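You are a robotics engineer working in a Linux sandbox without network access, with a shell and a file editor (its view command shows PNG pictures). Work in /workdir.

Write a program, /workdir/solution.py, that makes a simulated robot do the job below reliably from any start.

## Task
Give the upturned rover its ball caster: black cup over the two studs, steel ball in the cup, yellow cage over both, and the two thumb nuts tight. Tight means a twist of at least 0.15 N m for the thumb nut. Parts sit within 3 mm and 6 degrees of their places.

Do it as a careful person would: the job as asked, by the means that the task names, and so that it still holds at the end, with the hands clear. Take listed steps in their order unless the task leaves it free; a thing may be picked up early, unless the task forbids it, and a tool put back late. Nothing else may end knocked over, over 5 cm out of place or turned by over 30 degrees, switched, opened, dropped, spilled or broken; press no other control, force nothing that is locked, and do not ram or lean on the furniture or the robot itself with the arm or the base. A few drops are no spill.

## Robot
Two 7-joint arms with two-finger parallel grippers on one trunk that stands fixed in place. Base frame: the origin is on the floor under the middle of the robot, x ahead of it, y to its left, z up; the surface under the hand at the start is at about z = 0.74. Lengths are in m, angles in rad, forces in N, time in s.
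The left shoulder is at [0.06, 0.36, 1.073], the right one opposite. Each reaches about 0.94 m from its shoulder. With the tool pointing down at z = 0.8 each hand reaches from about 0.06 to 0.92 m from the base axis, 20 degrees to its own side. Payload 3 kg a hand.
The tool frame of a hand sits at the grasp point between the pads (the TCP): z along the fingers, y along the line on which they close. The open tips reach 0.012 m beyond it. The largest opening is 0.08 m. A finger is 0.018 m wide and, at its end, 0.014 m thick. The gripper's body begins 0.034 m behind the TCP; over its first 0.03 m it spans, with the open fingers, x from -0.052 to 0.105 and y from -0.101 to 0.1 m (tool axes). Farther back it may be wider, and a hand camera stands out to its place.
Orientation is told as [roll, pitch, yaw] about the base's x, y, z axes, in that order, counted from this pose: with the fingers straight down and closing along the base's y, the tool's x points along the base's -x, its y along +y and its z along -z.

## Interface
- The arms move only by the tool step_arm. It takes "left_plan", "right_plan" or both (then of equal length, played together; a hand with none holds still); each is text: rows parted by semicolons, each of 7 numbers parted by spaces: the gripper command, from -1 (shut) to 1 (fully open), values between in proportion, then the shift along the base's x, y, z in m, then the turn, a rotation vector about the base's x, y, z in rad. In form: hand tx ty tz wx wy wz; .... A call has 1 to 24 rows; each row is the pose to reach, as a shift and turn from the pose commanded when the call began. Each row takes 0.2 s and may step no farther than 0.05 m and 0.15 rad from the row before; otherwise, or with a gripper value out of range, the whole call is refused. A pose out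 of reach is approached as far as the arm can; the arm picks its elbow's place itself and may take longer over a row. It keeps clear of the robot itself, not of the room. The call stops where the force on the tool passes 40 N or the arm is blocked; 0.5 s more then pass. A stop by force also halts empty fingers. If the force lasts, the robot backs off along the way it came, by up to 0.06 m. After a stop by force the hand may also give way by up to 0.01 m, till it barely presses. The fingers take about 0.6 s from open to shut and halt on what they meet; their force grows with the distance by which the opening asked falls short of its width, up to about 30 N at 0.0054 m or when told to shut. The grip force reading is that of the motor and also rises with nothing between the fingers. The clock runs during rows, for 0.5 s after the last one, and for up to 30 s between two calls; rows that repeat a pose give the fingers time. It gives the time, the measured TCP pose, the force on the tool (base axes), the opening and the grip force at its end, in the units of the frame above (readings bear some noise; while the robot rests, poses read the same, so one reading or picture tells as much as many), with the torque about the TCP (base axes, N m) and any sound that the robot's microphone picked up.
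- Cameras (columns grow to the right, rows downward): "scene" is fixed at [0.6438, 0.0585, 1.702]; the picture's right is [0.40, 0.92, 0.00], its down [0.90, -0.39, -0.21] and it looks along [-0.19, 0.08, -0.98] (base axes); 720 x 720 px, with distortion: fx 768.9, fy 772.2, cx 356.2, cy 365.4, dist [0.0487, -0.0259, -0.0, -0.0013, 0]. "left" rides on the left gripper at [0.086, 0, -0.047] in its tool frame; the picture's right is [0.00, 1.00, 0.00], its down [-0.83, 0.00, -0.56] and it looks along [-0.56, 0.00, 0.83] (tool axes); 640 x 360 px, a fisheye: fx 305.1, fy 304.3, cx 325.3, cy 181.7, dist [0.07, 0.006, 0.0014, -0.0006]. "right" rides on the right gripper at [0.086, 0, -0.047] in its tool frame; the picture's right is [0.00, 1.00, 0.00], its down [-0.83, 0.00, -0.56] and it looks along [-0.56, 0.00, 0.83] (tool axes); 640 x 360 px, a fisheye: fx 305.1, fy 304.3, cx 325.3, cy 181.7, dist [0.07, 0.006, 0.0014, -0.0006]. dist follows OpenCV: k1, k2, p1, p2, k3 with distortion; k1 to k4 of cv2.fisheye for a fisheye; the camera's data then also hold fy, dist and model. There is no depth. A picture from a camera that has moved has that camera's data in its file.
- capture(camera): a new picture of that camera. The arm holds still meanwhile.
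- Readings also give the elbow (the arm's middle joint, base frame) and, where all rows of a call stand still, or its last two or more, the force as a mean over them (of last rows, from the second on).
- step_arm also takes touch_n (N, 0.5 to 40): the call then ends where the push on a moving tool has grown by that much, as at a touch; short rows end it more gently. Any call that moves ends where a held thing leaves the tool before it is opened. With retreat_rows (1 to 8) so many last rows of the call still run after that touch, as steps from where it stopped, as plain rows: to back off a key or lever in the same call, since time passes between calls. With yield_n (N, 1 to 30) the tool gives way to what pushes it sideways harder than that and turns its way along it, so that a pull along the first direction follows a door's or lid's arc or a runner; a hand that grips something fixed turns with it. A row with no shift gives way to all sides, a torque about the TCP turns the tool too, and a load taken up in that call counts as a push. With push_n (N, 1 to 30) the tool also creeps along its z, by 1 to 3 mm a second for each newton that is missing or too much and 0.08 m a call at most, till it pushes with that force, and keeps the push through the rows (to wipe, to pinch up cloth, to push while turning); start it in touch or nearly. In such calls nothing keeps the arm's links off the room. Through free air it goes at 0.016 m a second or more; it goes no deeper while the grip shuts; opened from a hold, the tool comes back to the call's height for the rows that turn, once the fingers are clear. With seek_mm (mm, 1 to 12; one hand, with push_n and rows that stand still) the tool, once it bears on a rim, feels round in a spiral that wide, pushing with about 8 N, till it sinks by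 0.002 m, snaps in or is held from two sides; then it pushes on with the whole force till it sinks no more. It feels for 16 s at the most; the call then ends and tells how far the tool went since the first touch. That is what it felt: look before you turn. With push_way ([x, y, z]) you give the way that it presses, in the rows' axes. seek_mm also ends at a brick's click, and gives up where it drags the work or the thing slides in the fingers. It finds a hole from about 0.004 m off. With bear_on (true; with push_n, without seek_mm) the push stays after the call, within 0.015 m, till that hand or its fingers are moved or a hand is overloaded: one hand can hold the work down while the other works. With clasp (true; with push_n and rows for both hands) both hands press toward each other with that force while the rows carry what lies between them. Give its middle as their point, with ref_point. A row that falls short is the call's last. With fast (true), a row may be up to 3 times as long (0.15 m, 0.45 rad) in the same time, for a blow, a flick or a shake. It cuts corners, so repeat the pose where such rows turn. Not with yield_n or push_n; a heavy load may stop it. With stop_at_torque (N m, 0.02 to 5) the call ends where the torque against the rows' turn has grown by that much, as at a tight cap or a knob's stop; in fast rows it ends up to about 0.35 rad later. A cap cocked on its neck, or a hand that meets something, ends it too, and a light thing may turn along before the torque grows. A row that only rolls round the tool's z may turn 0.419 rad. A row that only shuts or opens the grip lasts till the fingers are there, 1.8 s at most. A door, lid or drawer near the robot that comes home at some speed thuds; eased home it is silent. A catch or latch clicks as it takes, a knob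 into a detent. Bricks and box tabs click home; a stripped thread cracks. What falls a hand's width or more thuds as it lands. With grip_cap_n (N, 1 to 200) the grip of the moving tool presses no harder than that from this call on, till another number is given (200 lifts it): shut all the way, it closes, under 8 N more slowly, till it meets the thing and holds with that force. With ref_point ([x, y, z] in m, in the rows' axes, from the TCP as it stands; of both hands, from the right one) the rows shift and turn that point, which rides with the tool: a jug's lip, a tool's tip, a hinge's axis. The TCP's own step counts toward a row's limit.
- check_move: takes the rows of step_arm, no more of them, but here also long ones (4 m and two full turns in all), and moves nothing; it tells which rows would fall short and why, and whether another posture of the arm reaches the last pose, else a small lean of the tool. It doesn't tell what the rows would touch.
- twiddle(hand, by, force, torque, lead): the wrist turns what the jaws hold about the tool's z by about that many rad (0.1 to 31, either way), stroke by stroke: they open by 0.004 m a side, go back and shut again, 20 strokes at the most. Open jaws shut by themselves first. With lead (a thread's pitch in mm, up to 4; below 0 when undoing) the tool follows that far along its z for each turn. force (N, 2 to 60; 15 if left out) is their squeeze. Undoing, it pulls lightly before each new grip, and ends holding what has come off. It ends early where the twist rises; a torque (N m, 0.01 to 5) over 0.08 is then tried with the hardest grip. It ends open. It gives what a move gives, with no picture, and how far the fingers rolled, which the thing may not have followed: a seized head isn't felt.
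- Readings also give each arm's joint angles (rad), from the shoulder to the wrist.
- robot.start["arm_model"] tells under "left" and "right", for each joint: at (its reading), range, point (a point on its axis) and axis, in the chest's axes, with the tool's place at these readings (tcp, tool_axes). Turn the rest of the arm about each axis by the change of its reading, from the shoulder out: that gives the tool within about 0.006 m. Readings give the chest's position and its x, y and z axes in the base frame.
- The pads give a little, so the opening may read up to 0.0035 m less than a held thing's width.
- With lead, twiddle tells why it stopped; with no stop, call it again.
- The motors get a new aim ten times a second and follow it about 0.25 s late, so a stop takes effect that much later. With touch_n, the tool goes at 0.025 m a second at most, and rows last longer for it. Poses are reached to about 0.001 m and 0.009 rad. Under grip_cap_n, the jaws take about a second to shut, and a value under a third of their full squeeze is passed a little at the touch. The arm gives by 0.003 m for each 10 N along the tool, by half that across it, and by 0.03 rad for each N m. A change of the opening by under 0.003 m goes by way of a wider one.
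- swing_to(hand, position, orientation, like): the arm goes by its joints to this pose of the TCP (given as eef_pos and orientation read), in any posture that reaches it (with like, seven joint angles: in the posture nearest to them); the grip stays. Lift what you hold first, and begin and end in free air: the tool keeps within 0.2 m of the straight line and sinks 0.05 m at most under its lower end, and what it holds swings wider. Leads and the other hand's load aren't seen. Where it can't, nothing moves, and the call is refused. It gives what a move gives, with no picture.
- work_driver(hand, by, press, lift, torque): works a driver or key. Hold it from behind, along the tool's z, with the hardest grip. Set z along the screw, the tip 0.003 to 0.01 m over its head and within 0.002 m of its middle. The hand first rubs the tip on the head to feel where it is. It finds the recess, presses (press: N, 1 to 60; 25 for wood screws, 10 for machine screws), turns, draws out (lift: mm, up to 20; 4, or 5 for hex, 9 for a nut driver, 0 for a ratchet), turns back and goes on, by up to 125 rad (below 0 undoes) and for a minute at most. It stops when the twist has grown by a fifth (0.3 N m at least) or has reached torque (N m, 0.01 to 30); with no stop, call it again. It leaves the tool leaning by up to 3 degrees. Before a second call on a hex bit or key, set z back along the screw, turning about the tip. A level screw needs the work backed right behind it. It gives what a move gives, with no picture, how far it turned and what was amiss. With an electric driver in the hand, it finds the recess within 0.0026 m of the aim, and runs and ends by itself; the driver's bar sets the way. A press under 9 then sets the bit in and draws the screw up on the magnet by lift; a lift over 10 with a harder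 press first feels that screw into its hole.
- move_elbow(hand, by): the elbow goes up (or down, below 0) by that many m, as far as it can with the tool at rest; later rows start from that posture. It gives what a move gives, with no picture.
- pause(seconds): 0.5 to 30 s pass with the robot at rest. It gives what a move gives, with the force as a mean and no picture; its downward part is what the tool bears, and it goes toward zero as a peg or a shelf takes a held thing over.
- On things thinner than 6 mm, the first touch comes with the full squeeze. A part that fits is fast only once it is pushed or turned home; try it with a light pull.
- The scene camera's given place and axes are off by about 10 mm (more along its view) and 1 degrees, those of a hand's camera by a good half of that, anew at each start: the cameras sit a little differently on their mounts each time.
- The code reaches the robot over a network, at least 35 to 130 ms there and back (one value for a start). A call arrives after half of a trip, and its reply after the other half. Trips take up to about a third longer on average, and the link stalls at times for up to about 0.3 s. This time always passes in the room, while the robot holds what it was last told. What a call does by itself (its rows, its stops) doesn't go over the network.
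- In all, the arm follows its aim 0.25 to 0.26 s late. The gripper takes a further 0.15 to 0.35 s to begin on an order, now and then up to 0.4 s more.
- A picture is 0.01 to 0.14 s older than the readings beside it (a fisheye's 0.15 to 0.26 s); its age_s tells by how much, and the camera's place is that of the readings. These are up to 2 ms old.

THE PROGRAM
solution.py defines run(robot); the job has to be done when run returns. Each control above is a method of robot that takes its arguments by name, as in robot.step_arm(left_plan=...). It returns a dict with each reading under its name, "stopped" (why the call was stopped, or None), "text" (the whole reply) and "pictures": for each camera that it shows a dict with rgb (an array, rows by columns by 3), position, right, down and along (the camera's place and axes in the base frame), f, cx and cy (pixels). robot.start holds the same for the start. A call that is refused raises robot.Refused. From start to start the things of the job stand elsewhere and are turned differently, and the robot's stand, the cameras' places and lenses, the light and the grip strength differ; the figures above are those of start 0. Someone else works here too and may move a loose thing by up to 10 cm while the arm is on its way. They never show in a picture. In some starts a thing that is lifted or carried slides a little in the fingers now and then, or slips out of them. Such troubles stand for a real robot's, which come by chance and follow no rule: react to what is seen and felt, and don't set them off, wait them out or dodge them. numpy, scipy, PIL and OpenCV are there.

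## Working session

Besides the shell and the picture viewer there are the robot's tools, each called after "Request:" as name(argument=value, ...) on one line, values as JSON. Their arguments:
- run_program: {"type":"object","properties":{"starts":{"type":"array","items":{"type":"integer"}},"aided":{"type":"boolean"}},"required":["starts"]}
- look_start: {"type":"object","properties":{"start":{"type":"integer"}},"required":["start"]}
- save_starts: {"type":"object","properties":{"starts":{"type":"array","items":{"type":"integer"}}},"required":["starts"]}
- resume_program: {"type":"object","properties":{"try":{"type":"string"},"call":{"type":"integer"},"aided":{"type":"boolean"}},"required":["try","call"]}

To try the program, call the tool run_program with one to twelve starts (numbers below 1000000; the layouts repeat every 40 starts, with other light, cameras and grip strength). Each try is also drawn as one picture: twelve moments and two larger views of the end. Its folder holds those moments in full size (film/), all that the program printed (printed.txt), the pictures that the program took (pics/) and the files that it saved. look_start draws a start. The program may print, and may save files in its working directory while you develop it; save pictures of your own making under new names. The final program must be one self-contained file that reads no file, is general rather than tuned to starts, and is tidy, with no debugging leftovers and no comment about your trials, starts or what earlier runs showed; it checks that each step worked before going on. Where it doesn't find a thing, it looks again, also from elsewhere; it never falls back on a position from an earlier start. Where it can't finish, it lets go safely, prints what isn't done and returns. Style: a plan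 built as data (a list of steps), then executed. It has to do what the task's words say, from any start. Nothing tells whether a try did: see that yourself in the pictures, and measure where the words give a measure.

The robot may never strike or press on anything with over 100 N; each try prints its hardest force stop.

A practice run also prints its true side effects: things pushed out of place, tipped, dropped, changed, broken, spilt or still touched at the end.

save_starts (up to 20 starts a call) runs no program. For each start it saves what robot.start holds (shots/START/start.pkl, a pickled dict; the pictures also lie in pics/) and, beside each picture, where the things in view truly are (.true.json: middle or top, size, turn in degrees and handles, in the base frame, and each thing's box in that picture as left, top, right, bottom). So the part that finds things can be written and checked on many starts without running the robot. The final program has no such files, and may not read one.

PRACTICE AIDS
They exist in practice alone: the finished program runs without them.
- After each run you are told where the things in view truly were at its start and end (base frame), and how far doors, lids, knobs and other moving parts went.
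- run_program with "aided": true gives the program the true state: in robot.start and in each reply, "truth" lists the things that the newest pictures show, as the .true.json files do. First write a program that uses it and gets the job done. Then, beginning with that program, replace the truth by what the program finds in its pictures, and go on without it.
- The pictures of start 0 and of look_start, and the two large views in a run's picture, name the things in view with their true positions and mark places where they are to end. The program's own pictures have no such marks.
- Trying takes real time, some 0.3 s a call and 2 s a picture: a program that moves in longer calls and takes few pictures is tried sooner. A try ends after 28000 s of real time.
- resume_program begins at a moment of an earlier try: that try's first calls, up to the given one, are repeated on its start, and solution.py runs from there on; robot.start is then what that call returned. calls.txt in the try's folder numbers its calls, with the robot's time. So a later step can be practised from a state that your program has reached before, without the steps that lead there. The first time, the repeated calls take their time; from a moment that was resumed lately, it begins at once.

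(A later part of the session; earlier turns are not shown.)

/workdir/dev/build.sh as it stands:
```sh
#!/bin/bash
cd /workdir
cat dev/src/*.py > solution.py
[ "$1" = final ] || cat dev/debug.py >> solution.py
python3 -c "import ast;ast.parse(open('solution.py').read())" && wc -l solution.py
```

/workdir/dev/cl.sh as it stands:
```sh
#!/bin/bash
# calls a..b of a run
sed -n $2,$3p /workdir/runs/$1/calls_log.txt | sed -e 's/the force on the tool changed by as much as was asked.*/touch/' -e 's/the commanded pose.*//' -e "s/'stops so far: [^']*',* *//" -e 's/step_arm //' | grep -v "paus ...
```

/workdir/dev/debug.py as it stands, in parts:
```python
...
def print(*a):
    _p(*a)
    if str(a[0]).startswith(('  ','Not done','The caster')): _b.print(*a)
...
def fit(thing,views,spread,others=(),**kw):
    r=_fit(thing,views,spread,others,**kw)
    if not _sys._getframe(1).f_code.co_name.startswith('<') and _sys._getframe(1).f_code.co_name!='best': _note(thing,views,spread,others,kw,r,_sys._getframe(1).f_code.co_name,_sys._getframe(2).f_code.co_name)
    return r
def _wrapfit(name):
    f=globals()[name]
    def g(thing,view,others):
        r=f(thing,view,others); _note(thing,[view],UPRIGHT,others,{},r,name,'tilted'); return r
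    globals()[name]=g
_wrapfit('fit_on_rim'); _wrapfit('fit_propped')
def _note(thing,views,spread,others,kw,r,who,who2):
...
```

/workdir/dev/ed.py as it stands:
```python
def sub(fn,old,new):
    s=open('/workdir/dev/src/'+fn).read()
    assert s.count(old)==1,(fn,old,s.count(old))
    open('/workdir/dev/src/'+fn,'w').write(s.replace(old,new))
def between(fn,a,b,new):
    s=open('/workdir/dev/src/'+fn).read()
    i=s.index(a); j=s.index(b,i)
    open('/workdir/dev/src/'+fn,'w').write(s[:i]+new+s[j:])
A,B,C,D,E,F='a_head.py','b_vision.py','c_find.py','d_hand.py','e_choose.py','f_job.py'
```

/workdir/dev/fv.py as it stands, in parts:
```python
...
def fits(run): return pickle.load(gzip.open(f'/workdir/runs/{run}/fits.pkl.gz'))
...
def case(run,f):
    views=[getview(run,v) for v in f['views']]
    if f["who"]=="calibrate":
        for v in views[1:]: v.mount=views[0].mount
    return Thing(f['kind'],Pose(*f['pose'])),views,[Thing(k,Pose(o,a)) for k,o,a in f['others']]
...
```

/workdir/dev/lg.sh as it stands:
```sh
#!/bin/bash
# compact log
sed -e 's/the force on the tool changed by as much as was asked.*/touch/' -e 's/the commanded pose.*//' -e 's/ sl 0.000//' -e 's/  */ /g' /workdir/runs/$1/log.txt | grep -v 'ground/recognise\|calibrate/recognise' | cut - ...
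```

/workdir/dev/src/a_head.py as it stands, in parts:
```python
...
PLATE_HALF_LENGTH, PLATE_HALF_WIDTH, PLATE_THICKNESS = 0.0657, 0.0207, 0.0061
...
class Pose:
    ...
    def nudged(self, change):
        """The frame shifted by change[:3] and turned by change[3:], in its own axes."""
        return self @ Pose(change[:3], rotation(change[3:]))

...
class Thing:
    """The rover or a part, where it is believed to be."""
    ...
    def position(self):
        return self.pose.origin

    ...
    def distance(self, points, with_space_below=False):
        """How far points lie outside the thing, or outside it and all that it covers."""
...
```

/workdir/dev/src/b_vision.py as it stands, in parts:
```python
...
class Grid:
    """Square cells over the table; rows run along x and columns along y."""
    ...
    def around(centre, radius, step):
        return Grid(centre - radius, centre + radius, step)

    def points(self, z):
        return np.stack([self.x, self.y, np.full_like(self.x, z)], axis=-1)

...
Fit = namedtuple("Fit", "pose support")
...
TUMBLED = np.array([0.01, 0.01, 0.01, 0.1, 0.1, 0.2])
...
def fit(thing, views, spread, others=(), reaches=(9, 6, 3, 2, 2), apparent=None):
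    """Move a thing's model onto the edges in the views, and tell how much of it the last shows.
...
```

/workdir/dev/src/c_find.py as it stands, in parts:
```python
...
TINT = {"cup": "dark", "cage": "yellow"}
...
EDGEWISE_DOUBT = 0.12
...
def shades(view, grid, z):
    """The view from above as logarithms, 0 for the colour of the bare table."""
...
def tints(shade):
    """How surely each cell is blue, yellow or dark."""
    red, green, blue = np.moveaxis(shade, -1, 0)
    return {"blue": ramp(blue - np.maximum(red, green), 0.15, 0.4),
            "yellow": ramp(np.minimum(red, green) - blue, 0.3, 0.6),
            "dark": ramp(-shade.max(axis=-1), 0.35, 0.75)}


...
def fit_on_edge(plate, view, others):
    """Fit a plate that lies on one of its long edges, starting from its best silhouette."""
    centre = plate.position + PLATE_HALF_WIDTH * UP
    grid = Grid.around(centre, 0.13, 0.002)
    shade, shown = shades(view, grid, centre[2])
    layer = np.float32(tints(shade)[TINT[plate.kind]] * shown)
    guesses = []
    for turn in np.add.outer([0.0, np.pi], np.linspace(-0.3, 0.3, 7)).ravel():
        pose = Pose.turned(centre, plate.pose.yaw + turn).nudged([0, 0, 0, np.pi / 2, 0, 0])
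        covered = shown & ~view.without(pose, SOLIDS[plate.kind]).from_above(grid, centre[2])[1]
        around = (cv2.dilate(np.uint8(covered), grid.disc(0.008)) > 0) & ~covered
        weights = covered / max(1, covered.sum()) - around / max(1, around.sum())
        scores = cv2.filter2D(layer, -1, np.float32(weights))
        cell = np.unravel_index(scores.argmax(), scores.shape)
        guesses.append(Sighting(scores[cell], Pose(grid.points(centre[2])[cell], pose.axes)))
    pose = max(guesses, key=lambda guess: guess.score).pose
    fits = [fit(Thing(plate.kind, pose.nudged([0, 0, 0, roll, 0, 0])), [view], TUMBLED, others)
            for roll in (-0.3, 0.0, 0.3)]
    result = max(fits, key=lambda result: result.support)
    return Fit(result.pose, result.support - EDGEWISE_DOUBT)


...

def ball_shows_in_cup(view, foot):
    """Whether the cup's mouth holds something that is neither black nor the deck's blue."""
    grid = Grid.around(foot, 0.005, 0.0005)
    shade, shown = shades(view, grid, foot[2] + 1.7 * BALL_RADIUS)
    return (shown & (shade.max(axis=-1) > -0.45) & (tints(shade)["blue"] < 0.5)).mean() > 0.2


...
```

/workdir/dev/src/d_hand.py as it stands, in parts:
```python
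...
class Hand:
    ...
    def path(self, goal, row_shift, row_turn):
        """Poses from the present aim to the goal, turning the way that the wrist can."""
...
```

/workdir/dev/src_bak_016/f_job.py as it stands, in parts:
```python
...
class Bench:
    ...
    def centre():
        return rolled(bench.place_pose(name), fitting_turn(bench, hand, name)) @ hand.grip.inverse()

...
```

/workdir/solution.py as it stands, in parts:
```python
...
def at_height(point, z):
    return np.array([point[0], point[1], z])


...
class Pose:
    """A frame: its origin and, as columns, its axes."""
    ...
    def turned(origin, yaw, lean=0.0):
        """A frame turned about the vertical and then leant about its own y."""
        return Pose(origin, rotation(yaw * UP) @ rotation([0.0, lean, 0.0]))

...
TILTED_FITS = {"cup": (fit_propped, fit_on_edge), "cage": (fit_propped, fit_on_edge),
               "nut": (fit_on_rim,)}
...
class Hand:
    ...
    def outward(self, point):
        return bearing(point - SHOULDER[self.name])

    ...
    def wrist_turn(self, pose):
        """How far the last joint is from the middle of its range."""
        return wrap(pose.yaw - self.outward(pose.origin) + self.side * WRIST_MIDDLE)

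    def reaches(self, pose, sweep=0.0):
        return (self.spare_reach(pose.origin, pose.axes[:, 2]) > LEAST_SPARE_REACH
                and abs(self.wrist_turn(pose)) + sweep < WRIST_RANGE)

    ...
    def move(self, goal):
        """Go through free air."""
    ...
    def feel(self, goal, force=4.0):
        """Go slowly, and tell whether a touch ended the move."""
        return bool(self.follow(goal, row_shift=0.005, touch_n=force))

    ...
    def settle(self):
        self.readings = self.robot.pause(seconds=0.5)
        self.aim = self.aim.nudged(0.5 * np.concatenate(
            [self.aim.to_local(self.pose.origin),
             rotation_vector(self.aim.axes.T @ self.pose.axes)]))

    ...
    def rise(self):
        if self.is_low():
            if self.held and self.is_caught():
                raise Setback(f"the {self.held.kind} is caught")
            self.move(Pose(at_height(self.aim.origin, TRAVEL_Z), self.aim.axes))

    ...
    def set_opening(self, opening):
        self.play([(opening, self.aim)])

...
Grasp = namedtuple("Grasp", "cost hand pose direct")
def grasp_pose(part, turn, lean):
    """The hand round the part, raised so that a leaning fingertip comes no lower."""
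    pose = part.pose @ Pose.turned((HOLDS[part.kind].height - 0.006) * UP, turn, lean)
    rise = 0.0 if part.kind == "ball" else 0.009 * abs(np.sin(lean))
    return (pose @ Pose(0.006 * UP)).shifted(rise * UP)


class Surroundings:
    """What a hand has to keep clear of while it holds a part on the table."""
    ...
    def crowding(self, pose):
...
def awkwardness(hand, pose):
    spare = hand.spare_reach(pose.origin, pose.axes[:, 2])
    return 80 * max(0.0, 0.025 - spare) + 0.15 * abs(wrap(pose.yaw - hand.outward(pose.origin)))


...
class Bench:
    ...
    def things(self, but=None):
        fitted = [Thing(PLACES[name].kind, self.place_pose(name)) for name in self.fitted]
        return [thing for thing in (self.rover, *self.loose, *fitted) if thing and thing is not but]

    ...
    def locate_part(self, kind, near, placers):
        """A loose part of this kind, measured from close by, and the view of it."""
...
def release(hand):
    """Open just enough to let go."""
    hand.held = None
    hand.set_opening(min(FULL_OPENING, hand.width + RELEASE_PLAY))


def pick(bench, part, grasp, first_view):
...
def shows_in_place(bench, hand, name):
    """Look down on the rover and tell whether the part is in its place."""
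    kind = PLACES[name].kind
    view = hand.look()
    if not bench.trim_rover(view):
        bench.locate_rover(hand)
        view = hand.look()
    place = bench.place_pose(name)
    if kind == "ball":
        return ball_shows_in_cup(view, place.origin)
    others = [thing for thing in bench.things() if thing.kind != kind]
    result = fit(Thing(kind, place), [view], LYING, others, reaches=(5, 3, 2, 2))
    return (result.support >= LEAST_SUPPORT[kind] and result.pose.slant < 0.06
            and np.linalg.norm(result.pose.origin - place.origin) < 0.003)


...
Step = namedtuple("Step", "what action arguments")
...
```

```bash
cd /workdir/dev; ./lg.sh 026_start34 180; n=$(grep -n "left the tool" ../runs/026_start34/calls_log.txt | cut -d: -f1); ./cl.sh 026_start34 $((n-14)) $((n+3))
```

```text
== #0 t=0
find the rover and the parts
 fit take_up/calibrate rover ['174r', '179r', '183r', '186r', '191r'] sup 0.73 at [ 0.6643 -0.1405 0.79 ] yaw 1.260 moved [0.2 1.9 0. ] err [-1. 0.8 0. ] mount [ 0.001 0.0004 0.000
 fit recognise/recognise rover ['194r'] sup 0.85 at [ 0.6644 -0.1401 0.79 ] yaw 1.263 moved [-2.6 0.9 0. ] err [-0.8 1.2 0. ]
== #21 t=194.2
put the cage over both
 fit take_up/calibrate rover ['202l', '206l', '211l', '215l', '219l'] sup 0.72 at [ 0.6632 -0.1409 0.79 ] yaw 1.262 moved [ 1.6 -2.5 0. ] err [-2. 0.4 0. ] mount [-0.0034 -0.0004 0
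 fit trim_rover/rover_in rover ['222l'] sup 0.77 at [ 0.663 -0.141 0.79 ] yaw 1.262 moved [-0.2 -0.1 -0. ] err [-2.2 0.3 -0. ]
 fit fell_into_place/shows_in_place cage ['222l'] sup 0.56 at [ 0.6615 -0.142 0.7953] yaw 1.270 sl 0.083 moved [-1.5 -1. -0.8] err [ 153.5 -433. 55.3]
 fit recognise/recognise cage ['231r'] sup 0.18 at [ 0.8967 -0.1049 0.7425] yaw 1.616 moved [ 2.3 -0.2 -0. ] err [ 388.7 -395.9 2.5]
 fit recognise/fit_on_edge cage ['231r'] sup 0.28 at [ 0.8816 -0.1313 0.7546] yaw -1.455 sl 1.089 moved [ 9.2 3.5 -8.6] err [ 373.6 -422.3 14.6]
 fit recognise/fit_on_edge cage ['231r'] sup 0.28 at [ 0.8836 -0.1322 0.7619] yaw -1.430 sl 1.668 moved [11.3 2.5 -1.3] err [ 375.6 -423.2 21.9]
 fit recognise/fit_on_edge cage ['231r'] sup 0.17 at [ 0.8777 -0.1347 0.7676] yaw -1.437 sl 2.040 moved [5.4 0.1 4.4] err [ 369.7 -425.7 27.6]
 fit recognise/recognise cage ['231r'] sup 0.29 at [ 0.8471 -0.0603 0.7437] yaw 3.133 moved [ 1.8 -2.8 1.2] err [ 339.1 -351.3 3.7]
 fit recognise/fit_on_edge cage ['231r'] sup 0.24 at [ 0.7801 -0.063 0.7697] yaw 0.145 sl 1.453 moved [ 0.9 -1.5 6.5] err [ 272.1 -354. 29.7]
 fit recognise/fit_on_edge cage ['231r'] sup 0.21 at [ 0.7835 -0.0591 0.7706] yaw 0.089 sl 1.642 moved [4.2 2.3 7.4] err [ 275.5 -350.1 30.6]
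 fit recognise/fit_on_edge cage ['231r'] sup 0.15 at [ 0.782 -0.058 0.7568] yaw 0.036 sl 1.867 moved [ 2.8 3.4 -6.4] err [ 274. -349. 16.8]
 fit recognise/recognise cage ['231r'] sup 0.30 at [ 0.8948 -0.1905 0.7422] yaw 1.566 moved [ 0.3 -1.4 -0.3] err [ 386.8 -481.5 2.2]
 fit recognise/fit_on_edge cage ['231r'] sup 0.31 at [ 0.873 -0.1632 0.7634] yaw -1.580 sl 1.106 moved [ 0.5 -4.1 0.2] err [ 365. -454.2 23.4]
 fit recognise/fit_on_edge cage ['231r'] sup 0.24 at [ 0.8742 -0.163 0.7692] yaw -1.837 sl 1.597 moved [ 1.7 -3.9 6. ] err [ 366.2 -454. 29.2]
 fit recognise/fit_on_edge cage ['231r'] sup 0.18 at [ 0.8783 -0.1607 0.7652] yaw -1.740 sl 2.091 moved [ 5.8 -1.6 2. ] err [ 370.3 -451.7 25.2]
 fit recognise/recognise rover ['237r'] sup 0.84 at [ 0.6644 -0.1404 0.79 ] yaw 1.263 moved [-2.3 1.2 0. ] err [-0.8 0.9 0. ]
 fit recognise/recognise cage ['248r'] sup 0.19 at [ 0.899 -0.1034 0.7402] yaw 1.621 moved [ 4.9 1.8 -2.3] err [ 391. -394.4 0.2]
 fit recognise/fit_on_edge cage ['248r'] sup 0.34 at [ 0.8736 -0.1379 0.7627] yaw -1.551 sl 1.121 moved [ 1.5 -2.7 -0.5] err [ 365.6 -428.9 22.7]
 fit recognise/fit_on_edge cage ['248r'] sup 0.33 at [ 0.8766 -0.1406 0.7731] yaw -1.437 sl 1.844 moved [ 4.5 -5.4 9.9] err [ 368.6 -431.6 33.1]
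 fit recognise/fit_on_edge cage ['248r'] sup 0.34 at [ 0.8753 -0.1432 0.7749] yaw -1.504 sl 1.856 moved [ 3.2 -8. 11.7] err [ 367.3 -434.2 34.9]
 fit recognise/recognise cage ['248r'] sup 0.31 at [ 0.8481 -0.0607 0.7432] yaw 3.131 moved [ 3.4 -2.8 0.7] err [ 340.1 -351.7 3.2]
 fit recognise/fit_on_edge cage ['248r'] sup 0.21 at [ 0.7822 -0.056 0.7552] yaw 0.088 sl 1.420 moved [ 3.4 3.9 -8. ] err [ 274.2 -347. 15.2]
 fit recognise/fit_on_edge cage ['248r'] sup 0.22 at [ 0.7758 -0.056 0.7659] yaw 0.000 sl 1.678 moved [-2.9 3.9 2.7] err [ 267.8 -347. 25.9]
 fit recognise/fit_on_edge cage ['248r'] sup 0.23 at [ 0.7614 -0.0593 0.7736] yaw 0.145 sl 1.732 moved [-17.4 0.6 10.4] err [ 253.4 -350.3 33.6]
 fit recognise/recognise cage ['248r'] sup 0.21 at [ 0.8974 -0.191 0.7421] yaw 1.506 moved [ 3.2 -0.4 -0.4] err [ 389.4 -482. 2.1]
 fit recognise/fit_on_edge cage ['248r'] sup 0.29 at [ 0.8733 -0.1651 0.7626] yaw -1.627 sl 1.081 moved [ 1.1 -6.5 -0.6] err [ 365.3 -456.1 22.6]
 fit recognise/fit_on_edge cage ['248r'] sup 0.26 at [ 0.8808 -0.1635 0.7637] yaw -1.598 sl 1.629 moved [ 8.7 -4.9 0.5] err [ 372.8 -454.5 23.7]
 fit recognise/fit_on_edge cage ['248r'] sup 0.22 at [ 0.8778 -0.1585 0.7653] yaw -1.785 sl 2.107 moved [5.6 0.1 2.1] err [ 369.8 -449.5 25.3]
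 fit recognise/recognise cage ['260l'] sup 0.30 at [0.5209 0.252 0.7421] yaw 1.786 moved [ 4.6 -4.2 -0.4] err [ 12.9 -39. 2.1]
 fit recognise/fit_on_edge cage ['260l'] sup 0.98 at [0.4915 0.2856 0.7709] yaw 1.788 sl 1.483 moved [ 1.2 -2.5 7.7] err [-16.5 -5.4 30.9]
 fit recognise/fit_on_edge cage ['260l'] sup 0.95 at [0.4905 0.2854 0.7729] yaw 1.782 sl 1.528 moved [ 0.2 -2.8 9.7] err [-17.5 -5.6 32.9]
 fit recognise/fit_on_edge cage ['260l'] sup 0.87 at [0.49 0.2871 0.7666] yaw 1.779 sl 1.554 moved [-0.3 -1. 3.4] err [-18. -3.9 26.6]
 fit recognise/recognise cage ['263l'] sup 0.29 at [0.5252 0.2472 0.7411] yaw 1.793 moved [ 6.6 -5.1 -1.4] err [ 17.2 -43.8 1.1]
 fit recognise/fit_on_edge cage ['263l'] sup 0.87 at [0.4939 0.2904 0.7529] yaw 1.790 sl 1.425 moved [ 5.2 4. -10.3] err [-14.1 -0.6 12.9]
 fit recognise/fit_on_edge cage ['263l'] sup 0.63 at [0.4911 0.2876 0.7576] yaw 1.763 sl 1.553 moved [ 2.5 1.2 -5.6] err [-16.9 -3.4 17.6]
 fit recognise/fit_on_edge cage ['263l'] sup 0.47 at [0.4865 0.2854 0.7756] yaw 1.786 sl 1.683 moved [-2.1 -0.9 12.4] err [-21.5 -5.6 35.6]
 fit recognise/recognise nut ['267l'] sup 0.93 at [0.7119 0.1964 0.7412] yaw 0.000 moved [ 0.9 -0.4 -1.3] err [-1.1 -0.6 1.2]
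 set down at [0.5935 0.1874 0.7802]
 fit close_fit/close_fit cage ['275l'] sup 0.70 at [0.4918 0.2903 0.7639] yaw 1.783 sl 1.427 moved [-2. -0.1 11. ] err [-16.2 -0.7 23.9]
 fit fetch/pick cage ['263l', '275l'] sup 0.70 at [0.4918 0.2903 0.7639] yaw 1.783 sl 1.427 moved [-2. -0.1 11. ] err [-16.2 -0.7 23.9]
 #76 t=290.7 ["stopped in row 4 (left hand): touch
 fit recognise/recognise cage ['297l'] sup 0.99 at [0.5803 0.1928 0.7452] yaw 1.005 moved [-0.5 0.2 2.7] err [-0.7 -1.2 0.2]
 fit recognise/fit_on_edge cage ['297l'] sup 0.31 at [0.6151 0.2197 0.7664] yaw -2.136 sl 1.571 moved [0.3 1.1 3.2] err [34.1 25.7 21.4]
 fit recognise/fit_on_edge cage ['297l'] sup 0.25 at [0.6158 0.2186 0.7594] yaw -2.127 sl 1.575 moved [ 1. 0. -3.8] err [34.8 24.6 14.4]
 fit recognise/fit_on_edge cage ['297l'] sup 0.24 at [0.6182 0.2137 0.7786] yaw -2.193 sl 1.787 moved [ 3.4 -4.9 15.4] err [37.2 19.7 33.6]
 fit recognise/recognise nut ['297l'] sup 0.82 at [0.7124 0.1959 0.7417] yaw 0.000 moved [-0. -0. -0.8] err [-0.6 -1.1 1.7]
 grasp #82 cage right cost 0.0 crowd 0.0 yaw 1.00 lean -0.00 direct True
 fit fetch/pick cage ['297l', '312r'] sup 0.62 at [0.5805 0.1928 0.7462] yaw 1.005 sl 0.004 moved [0.1 0. 1. ] err [-0.5 -1.2 1.2]
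 #92 t=319.6 ['stopped in row 3 (right hand): the held thing left the tool; 
 the cage slipped out
 fit trim_rover/rover_in rover ['333l'] sup 0.76 at [ 0.6631 -0.1409 0.79 ] yaw 1.261 moved [-1.3 -0.5 -0. ] err [-2.1 0.4 -0. ]
 fit fell_into_place/shows_in_place cage ['333l'] sup 0.55 at [ 0.6615 -0.1418 0.7956] yaw 1.270 sl 0.092 moved [-1.6 -0.9 -0.5] err [ 83.5 -337.8 50.6]
 fit recognise/recognise rover ['341r'] sup 0.81 at [ 0.6645 -0.1405 0.79 ] yaw 1.263 moved [-2.1 1.1 0. ] err [-0.7 0.8 0. ]
 fit recognise/recognise cage ['351l'] sup 0.98 at [0.578 0.1954 0.7453] yaw 1.029 moved [-0.5 -0. 2.8] err [-0. -0.6 0.3]
 fit recognise/fit_on_edge cage ['351l'] sup 0.29 at [0.6103 0.2192 0.7635] yaw -2.112 sl 1.545 moved [-2.2 -0.2 0.3] err [32.3 23.2 18.5]
 fit recognise/fit_on_edge cage ['351l'] sup 0.18 at [0.6123 0.2184 0.7637] yaw -2.118 sl 1.654 moved [-0.1 -1. 0.5] err [34.3 22.4 18.7]
 fit recognise/fit_on_edge cage ['351l'] sup 0.06 at [0.6166 0.2172 0.7638] yaw -2.092 sl 1.862 moved [ 4.2 -2.2 0.6] err [38.6 21.2 18.8]
 grasp #109 cage right cost 0.0 crowd 0.0 yaw 1.03 lean -0.00 direct True
 fit close_fit/close_fit cage ['366r'] sup 0.82 at [0.5794 0.1966 0.7449] yaw 1.028 sl 0.004 moved [ 1.4 1.2 -0.4] err [ 1.4 0.6 -0.1]
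 fit fetch/pick cage ['351l', '366r'] sup 0.82 at [0.5794 0.1966 0.7449] yaw 1.028 sl 0.004 moved [ 1.4 1.2 -0.4] err [ 1.4 0.6 -0.1]
 fit measure_grip/fit_in_hand cage ['377r'] sup 0.95 at [ 0.6654 -0.1384 0.8575] yaw 1.257 sl 0.001 moved [ 0.4 -0.6 0. ] err [0.4 0.6 0.5]
 fit trim_rover/rover_in rover ['377r'] sup 0.82 at [ 0.6659 -0.1409 0.79 ] yaw 1.258 moved [ 1.4 -0.4 -0. ] err [0.7 0.5 0. ]
 #127 t=385.7 ["stopped in row 14 (right hand): touch
 fit trim_rover/rover_in rover ['388r'] sup 0.76 at [ 0.6653 -0.1405 0.79 ] yaw 1.260 moved [-0.6 0.3 -0. ] err [ 0. 0.8 -0. ]
 fit install/shows_in_place cage ['388r'] sup 0.81 at [ 0.6659 -0.1414 0.7964] yaw 1.264 sl 0.008 moved [ 0.6 -0.8 0.3] err [0.9 0.6 0.4]
== #131 t=388.8
let go
== #133 t=391.1
leave the rover where it stood
== #133 t=391.1
take the hands away
The caster is fitted and both nuts are tight.
end 134 395.1
#78 t=293.2 {} left rows=3 p=[0.5919, 0.187, 0.8789] o=[0.032, -0.302, -0.482] F=[0.1, 0.3, -0.4] T=[-0.02, 0.01, -0.02] w=0.0466 []
#79 t=293.9 {} right rows=1 p=[0.3829, -0.4192, 1.0811] o=[-0.002, 0.0, 0.003] F=[0.2, 0.0, 0.0] T=[-0.02, -0.02, 0.02] w=0.0796 []
#80 t=296.0 {} left rows=7 p=[0.6153, 0.1828, 0.9353] o=[-0.002, 0.398, -0.304] F=[0.0, -0.8, 0.2] T=[-0.02, 0.01, 0.01] w=0.0466 []
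#83 t=301.4 {} left rows=11 p=[0.3798, 0.4197, 1.0781] o=[-0.009, 0.004, -0.003] F=[-0.4, 0.2, -0.3] T=[-0.03, 0.01, 0.0] w=0.0466 []
#84 t=306.7 {} right rows=20 p=[0.5838, 0.1925, 0.8815] o=[-0.005, 0.0, 1.002] F=[-0.2, 0.0, 1.1] T=[-0.04, -0.03, 0.02] w=0.0496 []
#85 t=311.1 {'touch_n': 4.0} right rows=16 p=[0.5831, 0.1938, 0.8042] o=[-0.006, 0.002, 1.003] F=[0.2, 0.2, 0.3] T=[0.07, 0.03, 0.0] w=0.0496 []
#88 t=313.2 {} right rows=1 p=[0.5824, 0.1929, 0.8053] o=[0.002, 0.004, 1.01] F=[0.1, -0.5, -0.1] T=[0.04, -0.01, 0.01] w=0.0496 []
#89 t=315.4 {'touch_n': 4.0} right rows=8 p=[0.5811, 0.1936, 0.7709] o=[0.002, 0.004, 1.012] F=[0.2, 0.1, 0.8] T=[-0.03, 0.0, -0.01] w=0.0496 []
#90 t=317.0 {} right rows=1 p=[0.5811, 0.1934, 0.7705] o=[0.002, 0.004, 1.011] F=[-0.2, -0.3, 0.5] T=[0.0, -0.03, 0.0] w=0.0386 []
#91 t=317.8 {} right rows=1 p=[0.5808, 0.1931, 0.7812] o=[0.002, 0.005, 1.011] F=[0.3, 0.1, -0.6] T=[0.04, -0.01, -0.02] w=0.0386 []
#92 t=319.6 {} right rows=3 p=[0.5817, 0.1937, 0.8805] o=[0.0, 0.0, 1.01] F=[0.1, 0.0, -0.5] T=[-0.02, 0.0, -0.01] w=0.0001 ['stopped in row 3 (right hand): the held thing left the tool; 
#95 t=322.9 {} right rows=1 p=[0.5816, 0.1937, 0.8804] o=[0.0, 0.0, 1.01] F=[-0.8, -0.7, -0.5] T=[0.01, 0.03, 0.02] w=0.0081 []
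```

View /workdir/runs/026_start34/film.png

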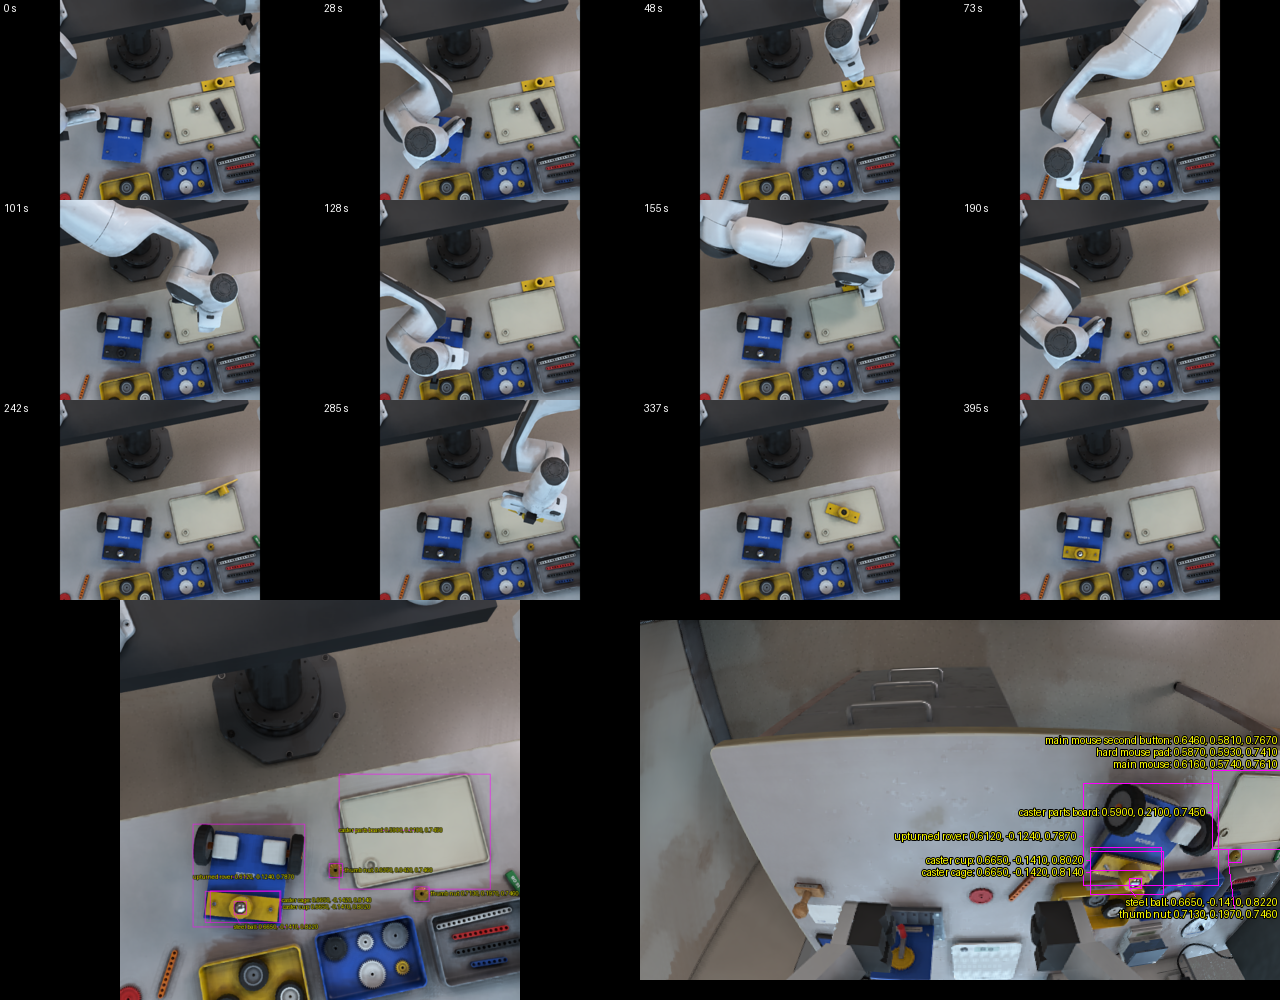

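```bash
cd /workdir/dev; python3 - <<'EOF'
from ed import *
sub(C,'''def ball_shows_in_cup(''','''def tinted_share(plate, view):
    """How much of a level plate shows in the plate's own colour."""
    grid = Grid.around(plate.position, PLATE_HALF_LENGTH, 0.002)
    z = plate.position[2] + PLATE_THICKNESS / 2
    shade, shown = shades(view, grid, z)
    shown &= plate.distance(grid.points(z)) < -0.002
    return tints(shade)[TINT[plate.kind]][shown].sum() / max(1, shown.sum())


def ball_shows_in_cup(''')
sub(C,'''    fits = [fit(Thing(plate.kind, pose.nudged([0, 0, 0, roll, 0, 0])), [view], TUMBLED, others)
            for roll in (-0.3, 0.0, 0.3)]
    result = max(fits, key=lambda result: result.support)
    return Fit(result.pose, result.support - EDGEWISE_DOUBT)
''','''    fits = [fit(Thing(plate.kind, pose.nudged([0.0, rise, 0.0, roll, 0.0, 0.0])), [view], TUMBLED,
                others) for rise in (0.0, 0.008) for roll in (-0.3, 0.0, 0.3)]
    return max((Fit(pose, (support - EDGEWISE_DOUBT) * (pose.origin[2] > centre[2] - 0.008))
                for pose, support in fits), key=lambda result: result.support)
''')
EOF
cat > t24.py <<'EOF'
from fv import *
import os
R={'cup':[],'cage':[]}
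for d in sorted(glob.glob('/workdir/runs/0[12]*')):
    run=d[14:]
    if run<'015' or not os.path.exists(d+'/fits.pkl.gz'): continue
    for f in fits(run):
        if f['who']=='shows_in_place':
            t,views,others=case(run,f); s=tinted_share(t,views[-1])
            if f['who2']=='install': R[f['kind']].append(s)
            if f['who2']!='install' or s<0.7: print(run,f['who2'],f['kind'],'sup %.2f tint %.2f'%(f['sup'],s))
for k in R: print(k,len(R[k]),np.percentile(R[k],[0,5,50]))
EOF
python3 t24.py
```

```text
015_start9 install cup sup 0.74 tint 0.66
019_start0 fell_into_place cup sup 0.10 tint 0.01
020_start9 install cup sup 0.71 tint 0.64
022_start20 install cup sup 0.79 tint 0.57
022_start20 fell_into_place cage sup 0.51 tint 0.00
025_start34 fell_into_place cage sup 0.60 tint 0.00
025_start34 fell_into_place cage sup 0.53 tint 0.00
025_start34 fell_into_place cage sup 0.57 tint 0.00
025_start34 fell_into_place cage sup 0.57 tint 0.00
025_start34 fell_into_place cage sup 0.59 tint 0.00
025_start34 fell_into_place cage sup 0.56 tint 0.00
025_start34 fell_into_place cage sup 0.57 tint 0.00
025_start35 install cup sup 0.86 tint 0.67
026_start34 fell_into_place cage sup 0.56 tint 0.00
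026_start34 fell_into_place cage sup 0.55 tint 0.00
cup 40 [0.5675 0.6567 0.9204]
cage 36 [0.7201 0.7748 0.8676]
```

```bash
cd /workdir/dev; python3 - <<'EOF'
from ed import *
sub(F,'''            and np.linalg.norm(result.pose.origin - place.origin) < 0.003)''','''            and np.linalg.norm(result.pose.origin - place.origin) < 0.003
            and tinted_share(Thing(kind, place), view) > 0.25)''')
sub('../debug.py',"_wrapfit('fit_on_rim'); _wrapfit('fit_propped')","_wrapfit('fit_on_rim'); _wrapfit('fit_propped'); _wrapfit('fit_on_edge')\nTILTED_FITS={k:tuple(globals()[f.__name__] for f in v) for k,v in TILTED_FITS.items()}")
sub('../debug.py',"_sys._getframe(1).f_code.co_name!='best':","_sys._getframe(1).f_code.co_name not in ('best','fit_on_edge','fit_propped','fit_on_rim'):")
EOF
cat > stage_side.sh <<'EOF'
#!/bin/bash
# stage a plate on its side, then install it
cd /workdir; dev/build.sh
cat >> solution.py <<Y

def _stage(bench,kind):
    part,view=bench.locate_part(kind,np.array([.6,0,.75]),bench.hands)
    ground=bench.ground(view,part.position,part); S=Surroundings(part,bench.things(),ground,bench.span)
    opts=[Grasp(S.crowding(p)+awkwardness(h,p),h,p,True) for h in bench.hands for p in [grasp_pose(part,t,0.) for t in (np.pi/2,-np.pi/2)] if h.reaches(p)]
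    g=min(opts,key=lambda g:g.cost); hand=g.hand
    pick(bench,part,g,view)
    spot=np.array([0.56,np.clip(g.pose.origin[1],-.1,.25),0.0])
    yaw=hand.outward(spot)+np.pi
    yaw=min([yaw+k*.4 for k in range(-3,4)],key=lambda y:abs(hand.wrist_turn(Pose.turned(spot,y))))
    hand.move(Pose.turned(at_height(spot,0.95),yaw))
    hand.move(Pose.turned(at_height(spot,0.95),yaw,1.25))
    hand.feel(Pose.turned(at_height(spot,0.81),yaw,1.25))
    release(hand); hand.set_opening(0.06); hand.settle(); hand.rise(); hand.move(Pose.turned(at_height(spot,0.95),yaw))
    bench.strayed[kind]=spot
_mp=make_plan
def make_plan():
    p=_mp(); return [p[0],Step('stage',_stage,('cup',)),p[1]]
Y
EOF
chmod +x stage_side.sh; ./stage_side.sh
```

```text
2136 solution.py
```

Request:
run_program(starts=[34,35,33,20], aided=true)

```text
start 34: the program ran to its end; ended at 159 s after 100 calls; force stops 0; side effects: none; picture: runs/027_start34/film.png
truly, at the start (base frame, m): upturned rover middle [0.612, -0.124, 0.787], turned 72.0 degrees; caster cup middle [0.602, 0.271, 0.757], turned -166.0 degrees; steel ball middle [0.554, 0.177, 0.758], turned -7.0 degrees; caster cage middle [0.475, 0.285, 0.758], turned 89.0 degrees; thumb nut middle [0.713, 0.197, 0.746], turned -88.0 degrees; thumb nut middle [0.635, 0.042, 0.746], turned -168.0 degrees; caster parts board middle [0.59, 0.21, 0.745], turned -90.0 degrees; nine-hole beam middle [0.76, -0.31, 0.745], turned -28.0 degrees; model wheel middle [0.794, -0.15, 0.755], turned -58.0 degrees; memory stick middle [0.734, 0.384, 0.744], turned -70.0 degrees; wheels tray middle [0.82, -0.15, 0.76], turned -90.0 degrees; model wheel middle [0.846, -0.21, 0.755], turned -62.0 degrees; programming lead plug middle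 [0.731, 0.619, 0.968], turned -90.0 degrees; thirty-six-tooth gear middle [0.79, -0.39, 0.743], turned -90.0 degrees; fifteen-hole beam middle [0.778, 0.284, 0.749], turned -88.0 degrees; main mouse middle [0.616, 0.574, 0.761], turned -48.0 degrees
truly, at the end (base frame, m): upturned rover middle [0.612, -0.124, 0.787], turned 72.0 degrees; caster cup middle [0.665, -0.14, 0.802], turned 72.0 degrees; steel ball middle [0.554, 0.177, 0.758], turned -7.0 degrees; caster cage middle [0.475, 0.285, 0.758], turned 89.0 degrees; thumb nut middle [0.713, 0.197, 0.746], turned -88.0 degrees; thumb nut middle [0.635, 0.042, 0.746], turned -168.0 degrees; main mouse middle [0.616, 0.574, 0.761], turned -48.0 degrees; hard mouse pad middle [0.587, 0.593, 0.741], turned -87.0 degrees; main mouse second button middle [0.646, 0.581, 0.767], slid to -0.0 (shut 0.0, open 0.001); caster parts board middle [0.59, 0.21, 0.745], turned -90.0 degrees
truly, parts that move: main mouse main button slides from 0 (shut) to 1 (open) mm: -0 at the start, -0 to -0 on the way, -0 at the end; main mouse second button slides from 0 (shut) to 1 (open) mm: -0 at the start, -0 to -0 on the way, -0 at the end; main mouse wheel turns from 0 (shut) to 360 (open) degrees: -0 at the start, -0 to -0 on the way, -0 at the end; tower power button slides from 0 (shut) to 2 (open) mm: -0 at the start, -0 to -0 on the way, -0 at the end
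The caster is fitted and both nuts are tight.

start 35: the program ran to its end; ended at 158 s after 97 calls; force stops 0; side effects: none; picture: runs/027_start35/film.png
truly, at the start (base frame, m): upturned rover middle [0.649, -0.071, 0.787], turned 148.0 degrees; caster cup middle [0.654, 0.242, 0.757], turned 89.0 degrees; steel ball middle [0.769, 0.329, 0.753], turned 69.0 degrees; caster cage middle [0.598, 0.3, 0.763], turned -90.0 degrees; thumb nut middle [0.753, 0.159, 0.746], turned -45.0 degrees; thumb nut middle [0.516, 0.165, 0.746], turned -104.0 degrees; eject button middle [0.791, 0.571, 1.014], slid to -0.0 (shut 0.0, open 0.002); model wheel middle [0.844, -0.1, 0.755], turned -58.0 degrees; nine-hole beam middle [0.81, -0.26, 0.745], turned -28.0 degrees; caster parts board middle [0.64, 0.26, 0.745], turned -90.0 degrees; wheels tray middle [0.87, -0.1, 0.76], turned -90.0 degrees; model wheel middle [0.896, -0.16, 0.755], turned -62.0 degrees; disc tray middle [0.858, 0.632, 1.036], slid to 0.0 (shut 0.0, open 0.14); programming lead plug middle [0.781, 0.669, 0.968], turned -90.0 degrees; model wheel middle [0.896, -0.04, 0.755], turned -52.0 degrees; thirty-six-tooth gear middle [0.84, -0.34, 0.743], turned -90.0 degrees
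truly, at the end (base frame, m): upturned rover middle [0.649, -0.071, 0.787], turned 148.0 degrees; caster cup middle [0.68, -0.024, 0.802], turned 148.0 degrees; steel ball middle [0.769, 0.329, 0.753], turned 69.0 degrees; caster cage middle [0.598, 0.3, 0.763], turned -90.0 degrees; thumb nut middle [0.753, 0.159, 0.746], turned -45.0 degrees; thumb nut middle [0.516, 0.165, 0.746], turned -104.0 degrees
truly, parts that move: eject button slides from 0 (shut) to 2 (open) mm: -0 at the start, -0 to -0 on the way, -0 at the end; disc tray slides from 0 (shut) to 140 (open) mm: 0 at the start, 0 to 0 on the way, 0 at the end; main mouse second button slides from 0 (shut) to 1 (open) mm: -0 at the start, -0 to -0 on the way, -0 at the end; main mouse wheel turns from 0 (shut) to 360 (open) degrees: -0 at the start, -0 to -0 on the way, -0 at the end; main mouse main button slides from 0 (shut) to 1 (open) mm: -0 at the start, -0 to -0 on the way, -0 at the end
The caster is fitted and both nuts are tight.

start 33: the program ran to its end; ended at 1593 s after 780 calls; force stops 0; side effects: caster cup on the floor; picture: runs/027_start33/film.png
truly, at the start (base frame, m): upturned rover middle [0.684, -0.134, 0.787], turned 163.0 degrees; caster cup middle [0.708, 0.249, 0.757], turned -95.0 degrees; steel ball middle [0.646, 0.022, 0.753], turned -81.0 degrees; caster cage middle [0.632, 0.255, 0.763], turned -90.0 degrees; thumb nut middle [0.801, 0.146, 0.746], turned 0.0 degrees; thumb nut middle [0.814, 0.258, 0.746], turned -16.0 degrees; caster parts board middle [0.674, 0.215, 0.745], turned -90.0 degrees; nine-hole beam middle [0.86, -0.31, 0.745], turned -28.0 degrees
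truly, at the end (base frame, m): upturned rover middle [0.684, -0.134, 0.787], turned 163.0 degrees; caster cup middle [0.378, 0.287, 0.012], turned -132.0 degrees; steel ball middle [0.646, 0.022, 0.753], turned -81.0 degrees; caster cage middle [0.632, 0.255, 0.763], turned -90.0 degrees; thumb nut middle [0.801, 0.146, 0.746], turned 0.0 degrees; thumb nut middle [0.814, 0.258, 0.746], turned -16.0 degrees
truly, parts that move: main mouse second button slides from 0 (shut) to 1 (open) mm: -0 at the start, -0 to -0 on the way, -0 at the end; main mouse wheel turns from 0 (shut) to 360 (open) degrees: -0 at the start, -0 to -0 on the way, -0 at the end; main mouse main button slides from 0 (shut) to 1 (open) mm: -0 at the start, -0 to -0 on the way, -0 at the end; tower power button slides from 0 (shut) to 2 (open) mm: -0 at the start, -0 to -0 on the way, -0 at the end; eject button slides from 0 (shut) to 2 (open) mm: -0 at the start, -0 to -0 on the way, -0 at the end; disc tray slides from 0 (shut) to 140 (open) mm: 0 at the start, 0 to 0 on the way, 0 at the end
  no cup is to be seen
  no cup is to be seen
  no cup is to be seen
  no cup is to be seen
  no cup is to be seen
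  the right hand does not get to its goal
  the right hand does not get to its goal
  the right hand does not get to its goal
Not done: put the cup over the studs

start 20: the program ran to its end; ended at 1905 s after 903 calls; force stops 0; side effects: caster cup on the floor; picture: runs/027_start20/film.png
truly, at the start (base frame, m): upturned rover middle [0.778, -0.176, 0.787], turned -80.0 degrees; caster cup middle [0.817, 0.163, 0.757], turned -84.0 degrees; steel ball middle [0.638, 0.135, 0.753], turned -71.0 degrees; caster cage middle [0.723, 0.178, 0.763], turned -84.0 degrees; thumb nut middle [0.638, -0.103, 0.746], turned 85.0 degrees; thumb nut middle [0.623, 0.209, 0.746], turned 164.0 degrees; caster parts board middle [0.774, 0.118, 0.745], turned -84.0 degrees
truly, at the end (base frame, m): upturned rover middle [0.778, -0.176, 0.787], turned -80.0 degrees; caster cup middle [0.316, 0.591, 0.012], turned -152.0 degrees; steel ball middle [0.638, 0.135, 0.753], turned -71.0 degrees; caster cage middle [0.723, 0.178, 0.763], turned -84.0 degrees; thumb nut middle [0.638, -0.103, 0.746], turned 85.0 degrees; thumb nut middle [0.623, 0.209, 0.746], turned 164.0 degrees
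truly, parts that move: main mouse second button slides from 0 (shut) to 1 (open) mm: -0 at the start, -0 to -0 on the way, -0 at the end; main mouse wheel turns from 0 (shut) to 360 (open) degrees: -0 at the start, -0 to -0 on the way, -0 at the end; tower power button slides from 0 (shut) to 2 (open) mm: -0 at the start, -0 to -0 on the way, -0 at the end; main mouse main button slides from 0 (shut) to 1 (open) mm: -0 at the start, -0 to -0 on the way, -0 at the end; top drawer slides from 0 (shut) to 380 (open) mm: 0 at the start, 0 to 0 on the way, 0 at the end; generator crank turns from 0 (shut) to 360 (open) degrees: -0 at the start, -0 to -0 on the way, -0 at the end; generator pinion turns from 0 (shut) to 360 (open) degrees: 0 at the start, 0 to 0 on the way, 0 at the end; kitchen scale tare button slides from 0 (shut) to 2 (open) mm: -0 at the start, -0 to -0 on the way, -0 at the end
  no cup is to be seen
  no cup is to be seen
  no cup is to be seen
  no cup is to be seen
  no hand can bring the cup to the rover
  the right hand does not get to its goal
  no hand can bring the cup to the rover
  no cup is to be seen
Not done: put the cup over the studs
```

```bash
cd /workdir/dev; for s in 34 35; do ./lg.sh 027_start$s 170 | sed -n '/put the cup/,$p' | grep -v "tilted/" | head -16; done; for s in 33 20; do grep -n "thud" ../runs/027_start$s/calls_log.txt | head -2 | cut -c1-220; done; python3 - <<'EOF'
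import cv2,numpy as np,glob
ims=[]
for s in (33,20):
    L=sorted(glob.glob(f'/workdir/runs/027_start{s}/film/*.png')+glob.glob(f'/workdir/runs/027_start{s}/film/*.jpg'))
    ims.append(cv2.resize(cv2.imread(L[0]),(500,500)))
cv2.imwrite('/workdir/dev/m1.png',np.hstack(ims))
EOF
```

```text
put the cup over the studs
 fit trim_rover/rover_in rover ['095l'] sup 0.83 at [ 0.6643 -0.1413 0.79 ] yaw 1.266 moved [-0.3 -0.8 0. ] err [-1. -0. 0.]
 fit fell_into_place/shows_in_place cup ['095l'] sup 0.13 at [ 0.6629 -0.1424 0.7898] yaw 1.262 sl 0.009 moved [-1.4 -1.1 -0.2] err [ 82.9 -422.4 44.8]
 fit recognise/recognise rover ['105r'] sup 0.87 at [ 0.6646 -0.1404 0.79 ] yaw 1.261 moved [-3.2 -0.7 0. ] err [-0.7 0.9 0. ]
 fit recognise/recognise cup ['115l'] sup 0.96 at [0.5799 0.2794 0.7459] yaw 2.555 moved [-0.7 -0. 3.4] err [-0.1 -0.6 0.9]
 fit recognise/recognise nut ['115l'] sup 0.97 at [0.635 0.04 0.7404] yaw 0.000 moved [ 0.8 -2.3 -2.1] err [-0. -2. 0.4]
 grasp #71 cup left cost 0.1 crowd 0.0 yaw -0.59 lean -0.00 direct True
 fit fetch/pick cup ['115l', '124l'] sup 0.91 at [0.58 0.2796 0.7456] yaw 2.554 sl 0.006 moved [ 0.1 0.2 -0.3] err [-0. -0.4 0.6]
 fit measure_grip/fit_in_hand cup ['134l'] sup 0.92 at [ 0.664 -0.1416 0.8586] yaw 1.262 sl 0.003 moved [ 0. -0.4 -0.1] err [ 0. -0.6 0.6]
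 fit trim_rover/rover_in rover ['134l'] sup 0.72 at [ 0.6643 -0.1411 0.79 ] yaw 1.259 moved [-0.2 -0.7 0. ] err [-0.9 0.2 0. ]
 #93 t=148.5 ["stopped in row 17 (left hand): touch
 fit trim_rover/rover_in rover ['152l'] sup 0.72 at [ 0.6645 -0.1412 0.79 ] yaw 1.261 moved [ 0.2 -0. 0. ] err [-0.7 0.1 0. ]
 fit install/shows_in_place cup ['152l'] sup 0.83 at [ 0.6647 -0.1407 0.7907] yaw 1.255 sl 0.004 moved [0.2 0.5 0.7] err [-0.3 -0.7 0.7]
== #97 t=152.1
let go
== #99 t=154.4
put the cup over the studs
 fit trim_rover/rover_in rover ['095l'] sup 0.84 at [ 0.6794 -0.024 0.79 ] yaw 2.575 moved [ 2. 1.3 -0. ] err [ 0.8 -0.5 -0. ]
 fit fell_into_place/shows_in_place cup ['095l'] sup 0.09 at [ 0.6795 -0.0233 0.7899] yaw 2.596 sl 0.015 moved [ 0.1 0.6 -0.1] err [ 118.5 -290.3 44.9]
 fit recognise/recognise rover ['103r'] sup 0.88 at [ 0.6777 -0.0255 0.79 ] yaw 2.572 moved [-1.2 -3.3 0. ] err [-1. -1.9 0. ]
 fit recognise/recognise cup ['113l'] sup 0.77 at [0.5621 0.267 0.7478] yaw 2.477 moved [-2.5 1.7 5.3] err [1.1 0. 2.8]
 fit recognise/recognise cage ['113l'] sup 0.38 at [0.6001 0.3121 0.7416] yaw 1.568 moved [-1.3 -2.3 -0.9] err [ 2.1 12.1 -3.4]
 fit recognise/recognise nut ['113l'] sup 0.74 at [0.5165 0.1657 0.7412] yaw -0.000 moved [ 0. 0.5 -1.3] err [0.5 0.7 1.2]
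 grasp #70 cup left cost 1.9 crowd 0.0 yaw 0.64 lean -0.06 direct True
 fit fetch/pick cup ['113l', '123l'] sup 0.93 at [0.5624 0.2671 0.7503] yaw 2.475 sl 0.070 moved [-0.1 0.1 0.2] err [1.4 0.1 5.3]
 fit measure_grip/fit_in_hand cup ['136l'] sup 0.62 at [ 0.6794 -0.0251 0.859 ] yaw -0.571 sl 0.006 moved [ 1. 0.1 -0.6] err [ 0.4 -0.1 -0. ]
 fit measure_grip/fit_in_hand cup ['136l'] sup 0.63 at [ 0.6795 -0.0251 0.859 ] yaw -0.571 sl 0.006 moved [ 1.1 0.1 -0.6] err [ 0.5 -0.1 -0. ]
 fit measure_grip/fit_in_hand cup ['136l'] sup 0.65 at [ 0.6794 -0.0251 0.859 ] yaw -0.567 sl 0.006 moved [ 1. 0.1 -0.6] err [ 0.4 -0.1 -0. ]
 fit measure_grip/fit_in_hand cup ['136l'] sup 0.61 at [ 0.6786 -0.0316 0.8545] yaw -0.555 sl 0.064 moved [ 0.2 -6.4 0.9] err [-0.4 -6.6 -4.5]
 fit measure_grip/fit_in_hand cup ['136l'] sup 0.60 at [ 0.6799 -0.0308 0.8558] yaw -0.586 sl 0.062 moved [ 1.5 -5.6 2.2] err [ 0.9 -5.8 -3.2]
 fit measure_grip/fit_in_hand cup ['136l'] sup 0.20 at [ 0.6825 -0.0318 0.8536] yaw -0.484 sl 0.070 moved [ 4.1 -6.6 -0. ] err [ 3.5 -6.8 -5.4]
 fit trim_rover/rover_in rover ['136l'] sup 0.91 at [ 0.6799 -0.0242 0.79 ] yaw 2.574 moved [2.2 1.3 0. ] err [ 1.2 -0.6 0. ]
55:#55 t=87.2 step_arm {} left rows=1 p=[0.5592, 0.2501, 0.8103] o=[0.005, 1.252, -2.157] F=[0.6, 0.6, -0.3] T=[0.01, 0.02, -0.01] w=0.0377 ['heard: thud, thud']
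55:#55 t=93.2 step_arm {} left rows=1 p=[0.5608, 0.1635, 0.81] o=[0.018, 1.248, -2.302] F=[1.2, -0.9, 0.2] T=[0.0, -0.03, -0.03] w=0.0374 ['heard: thud']
```

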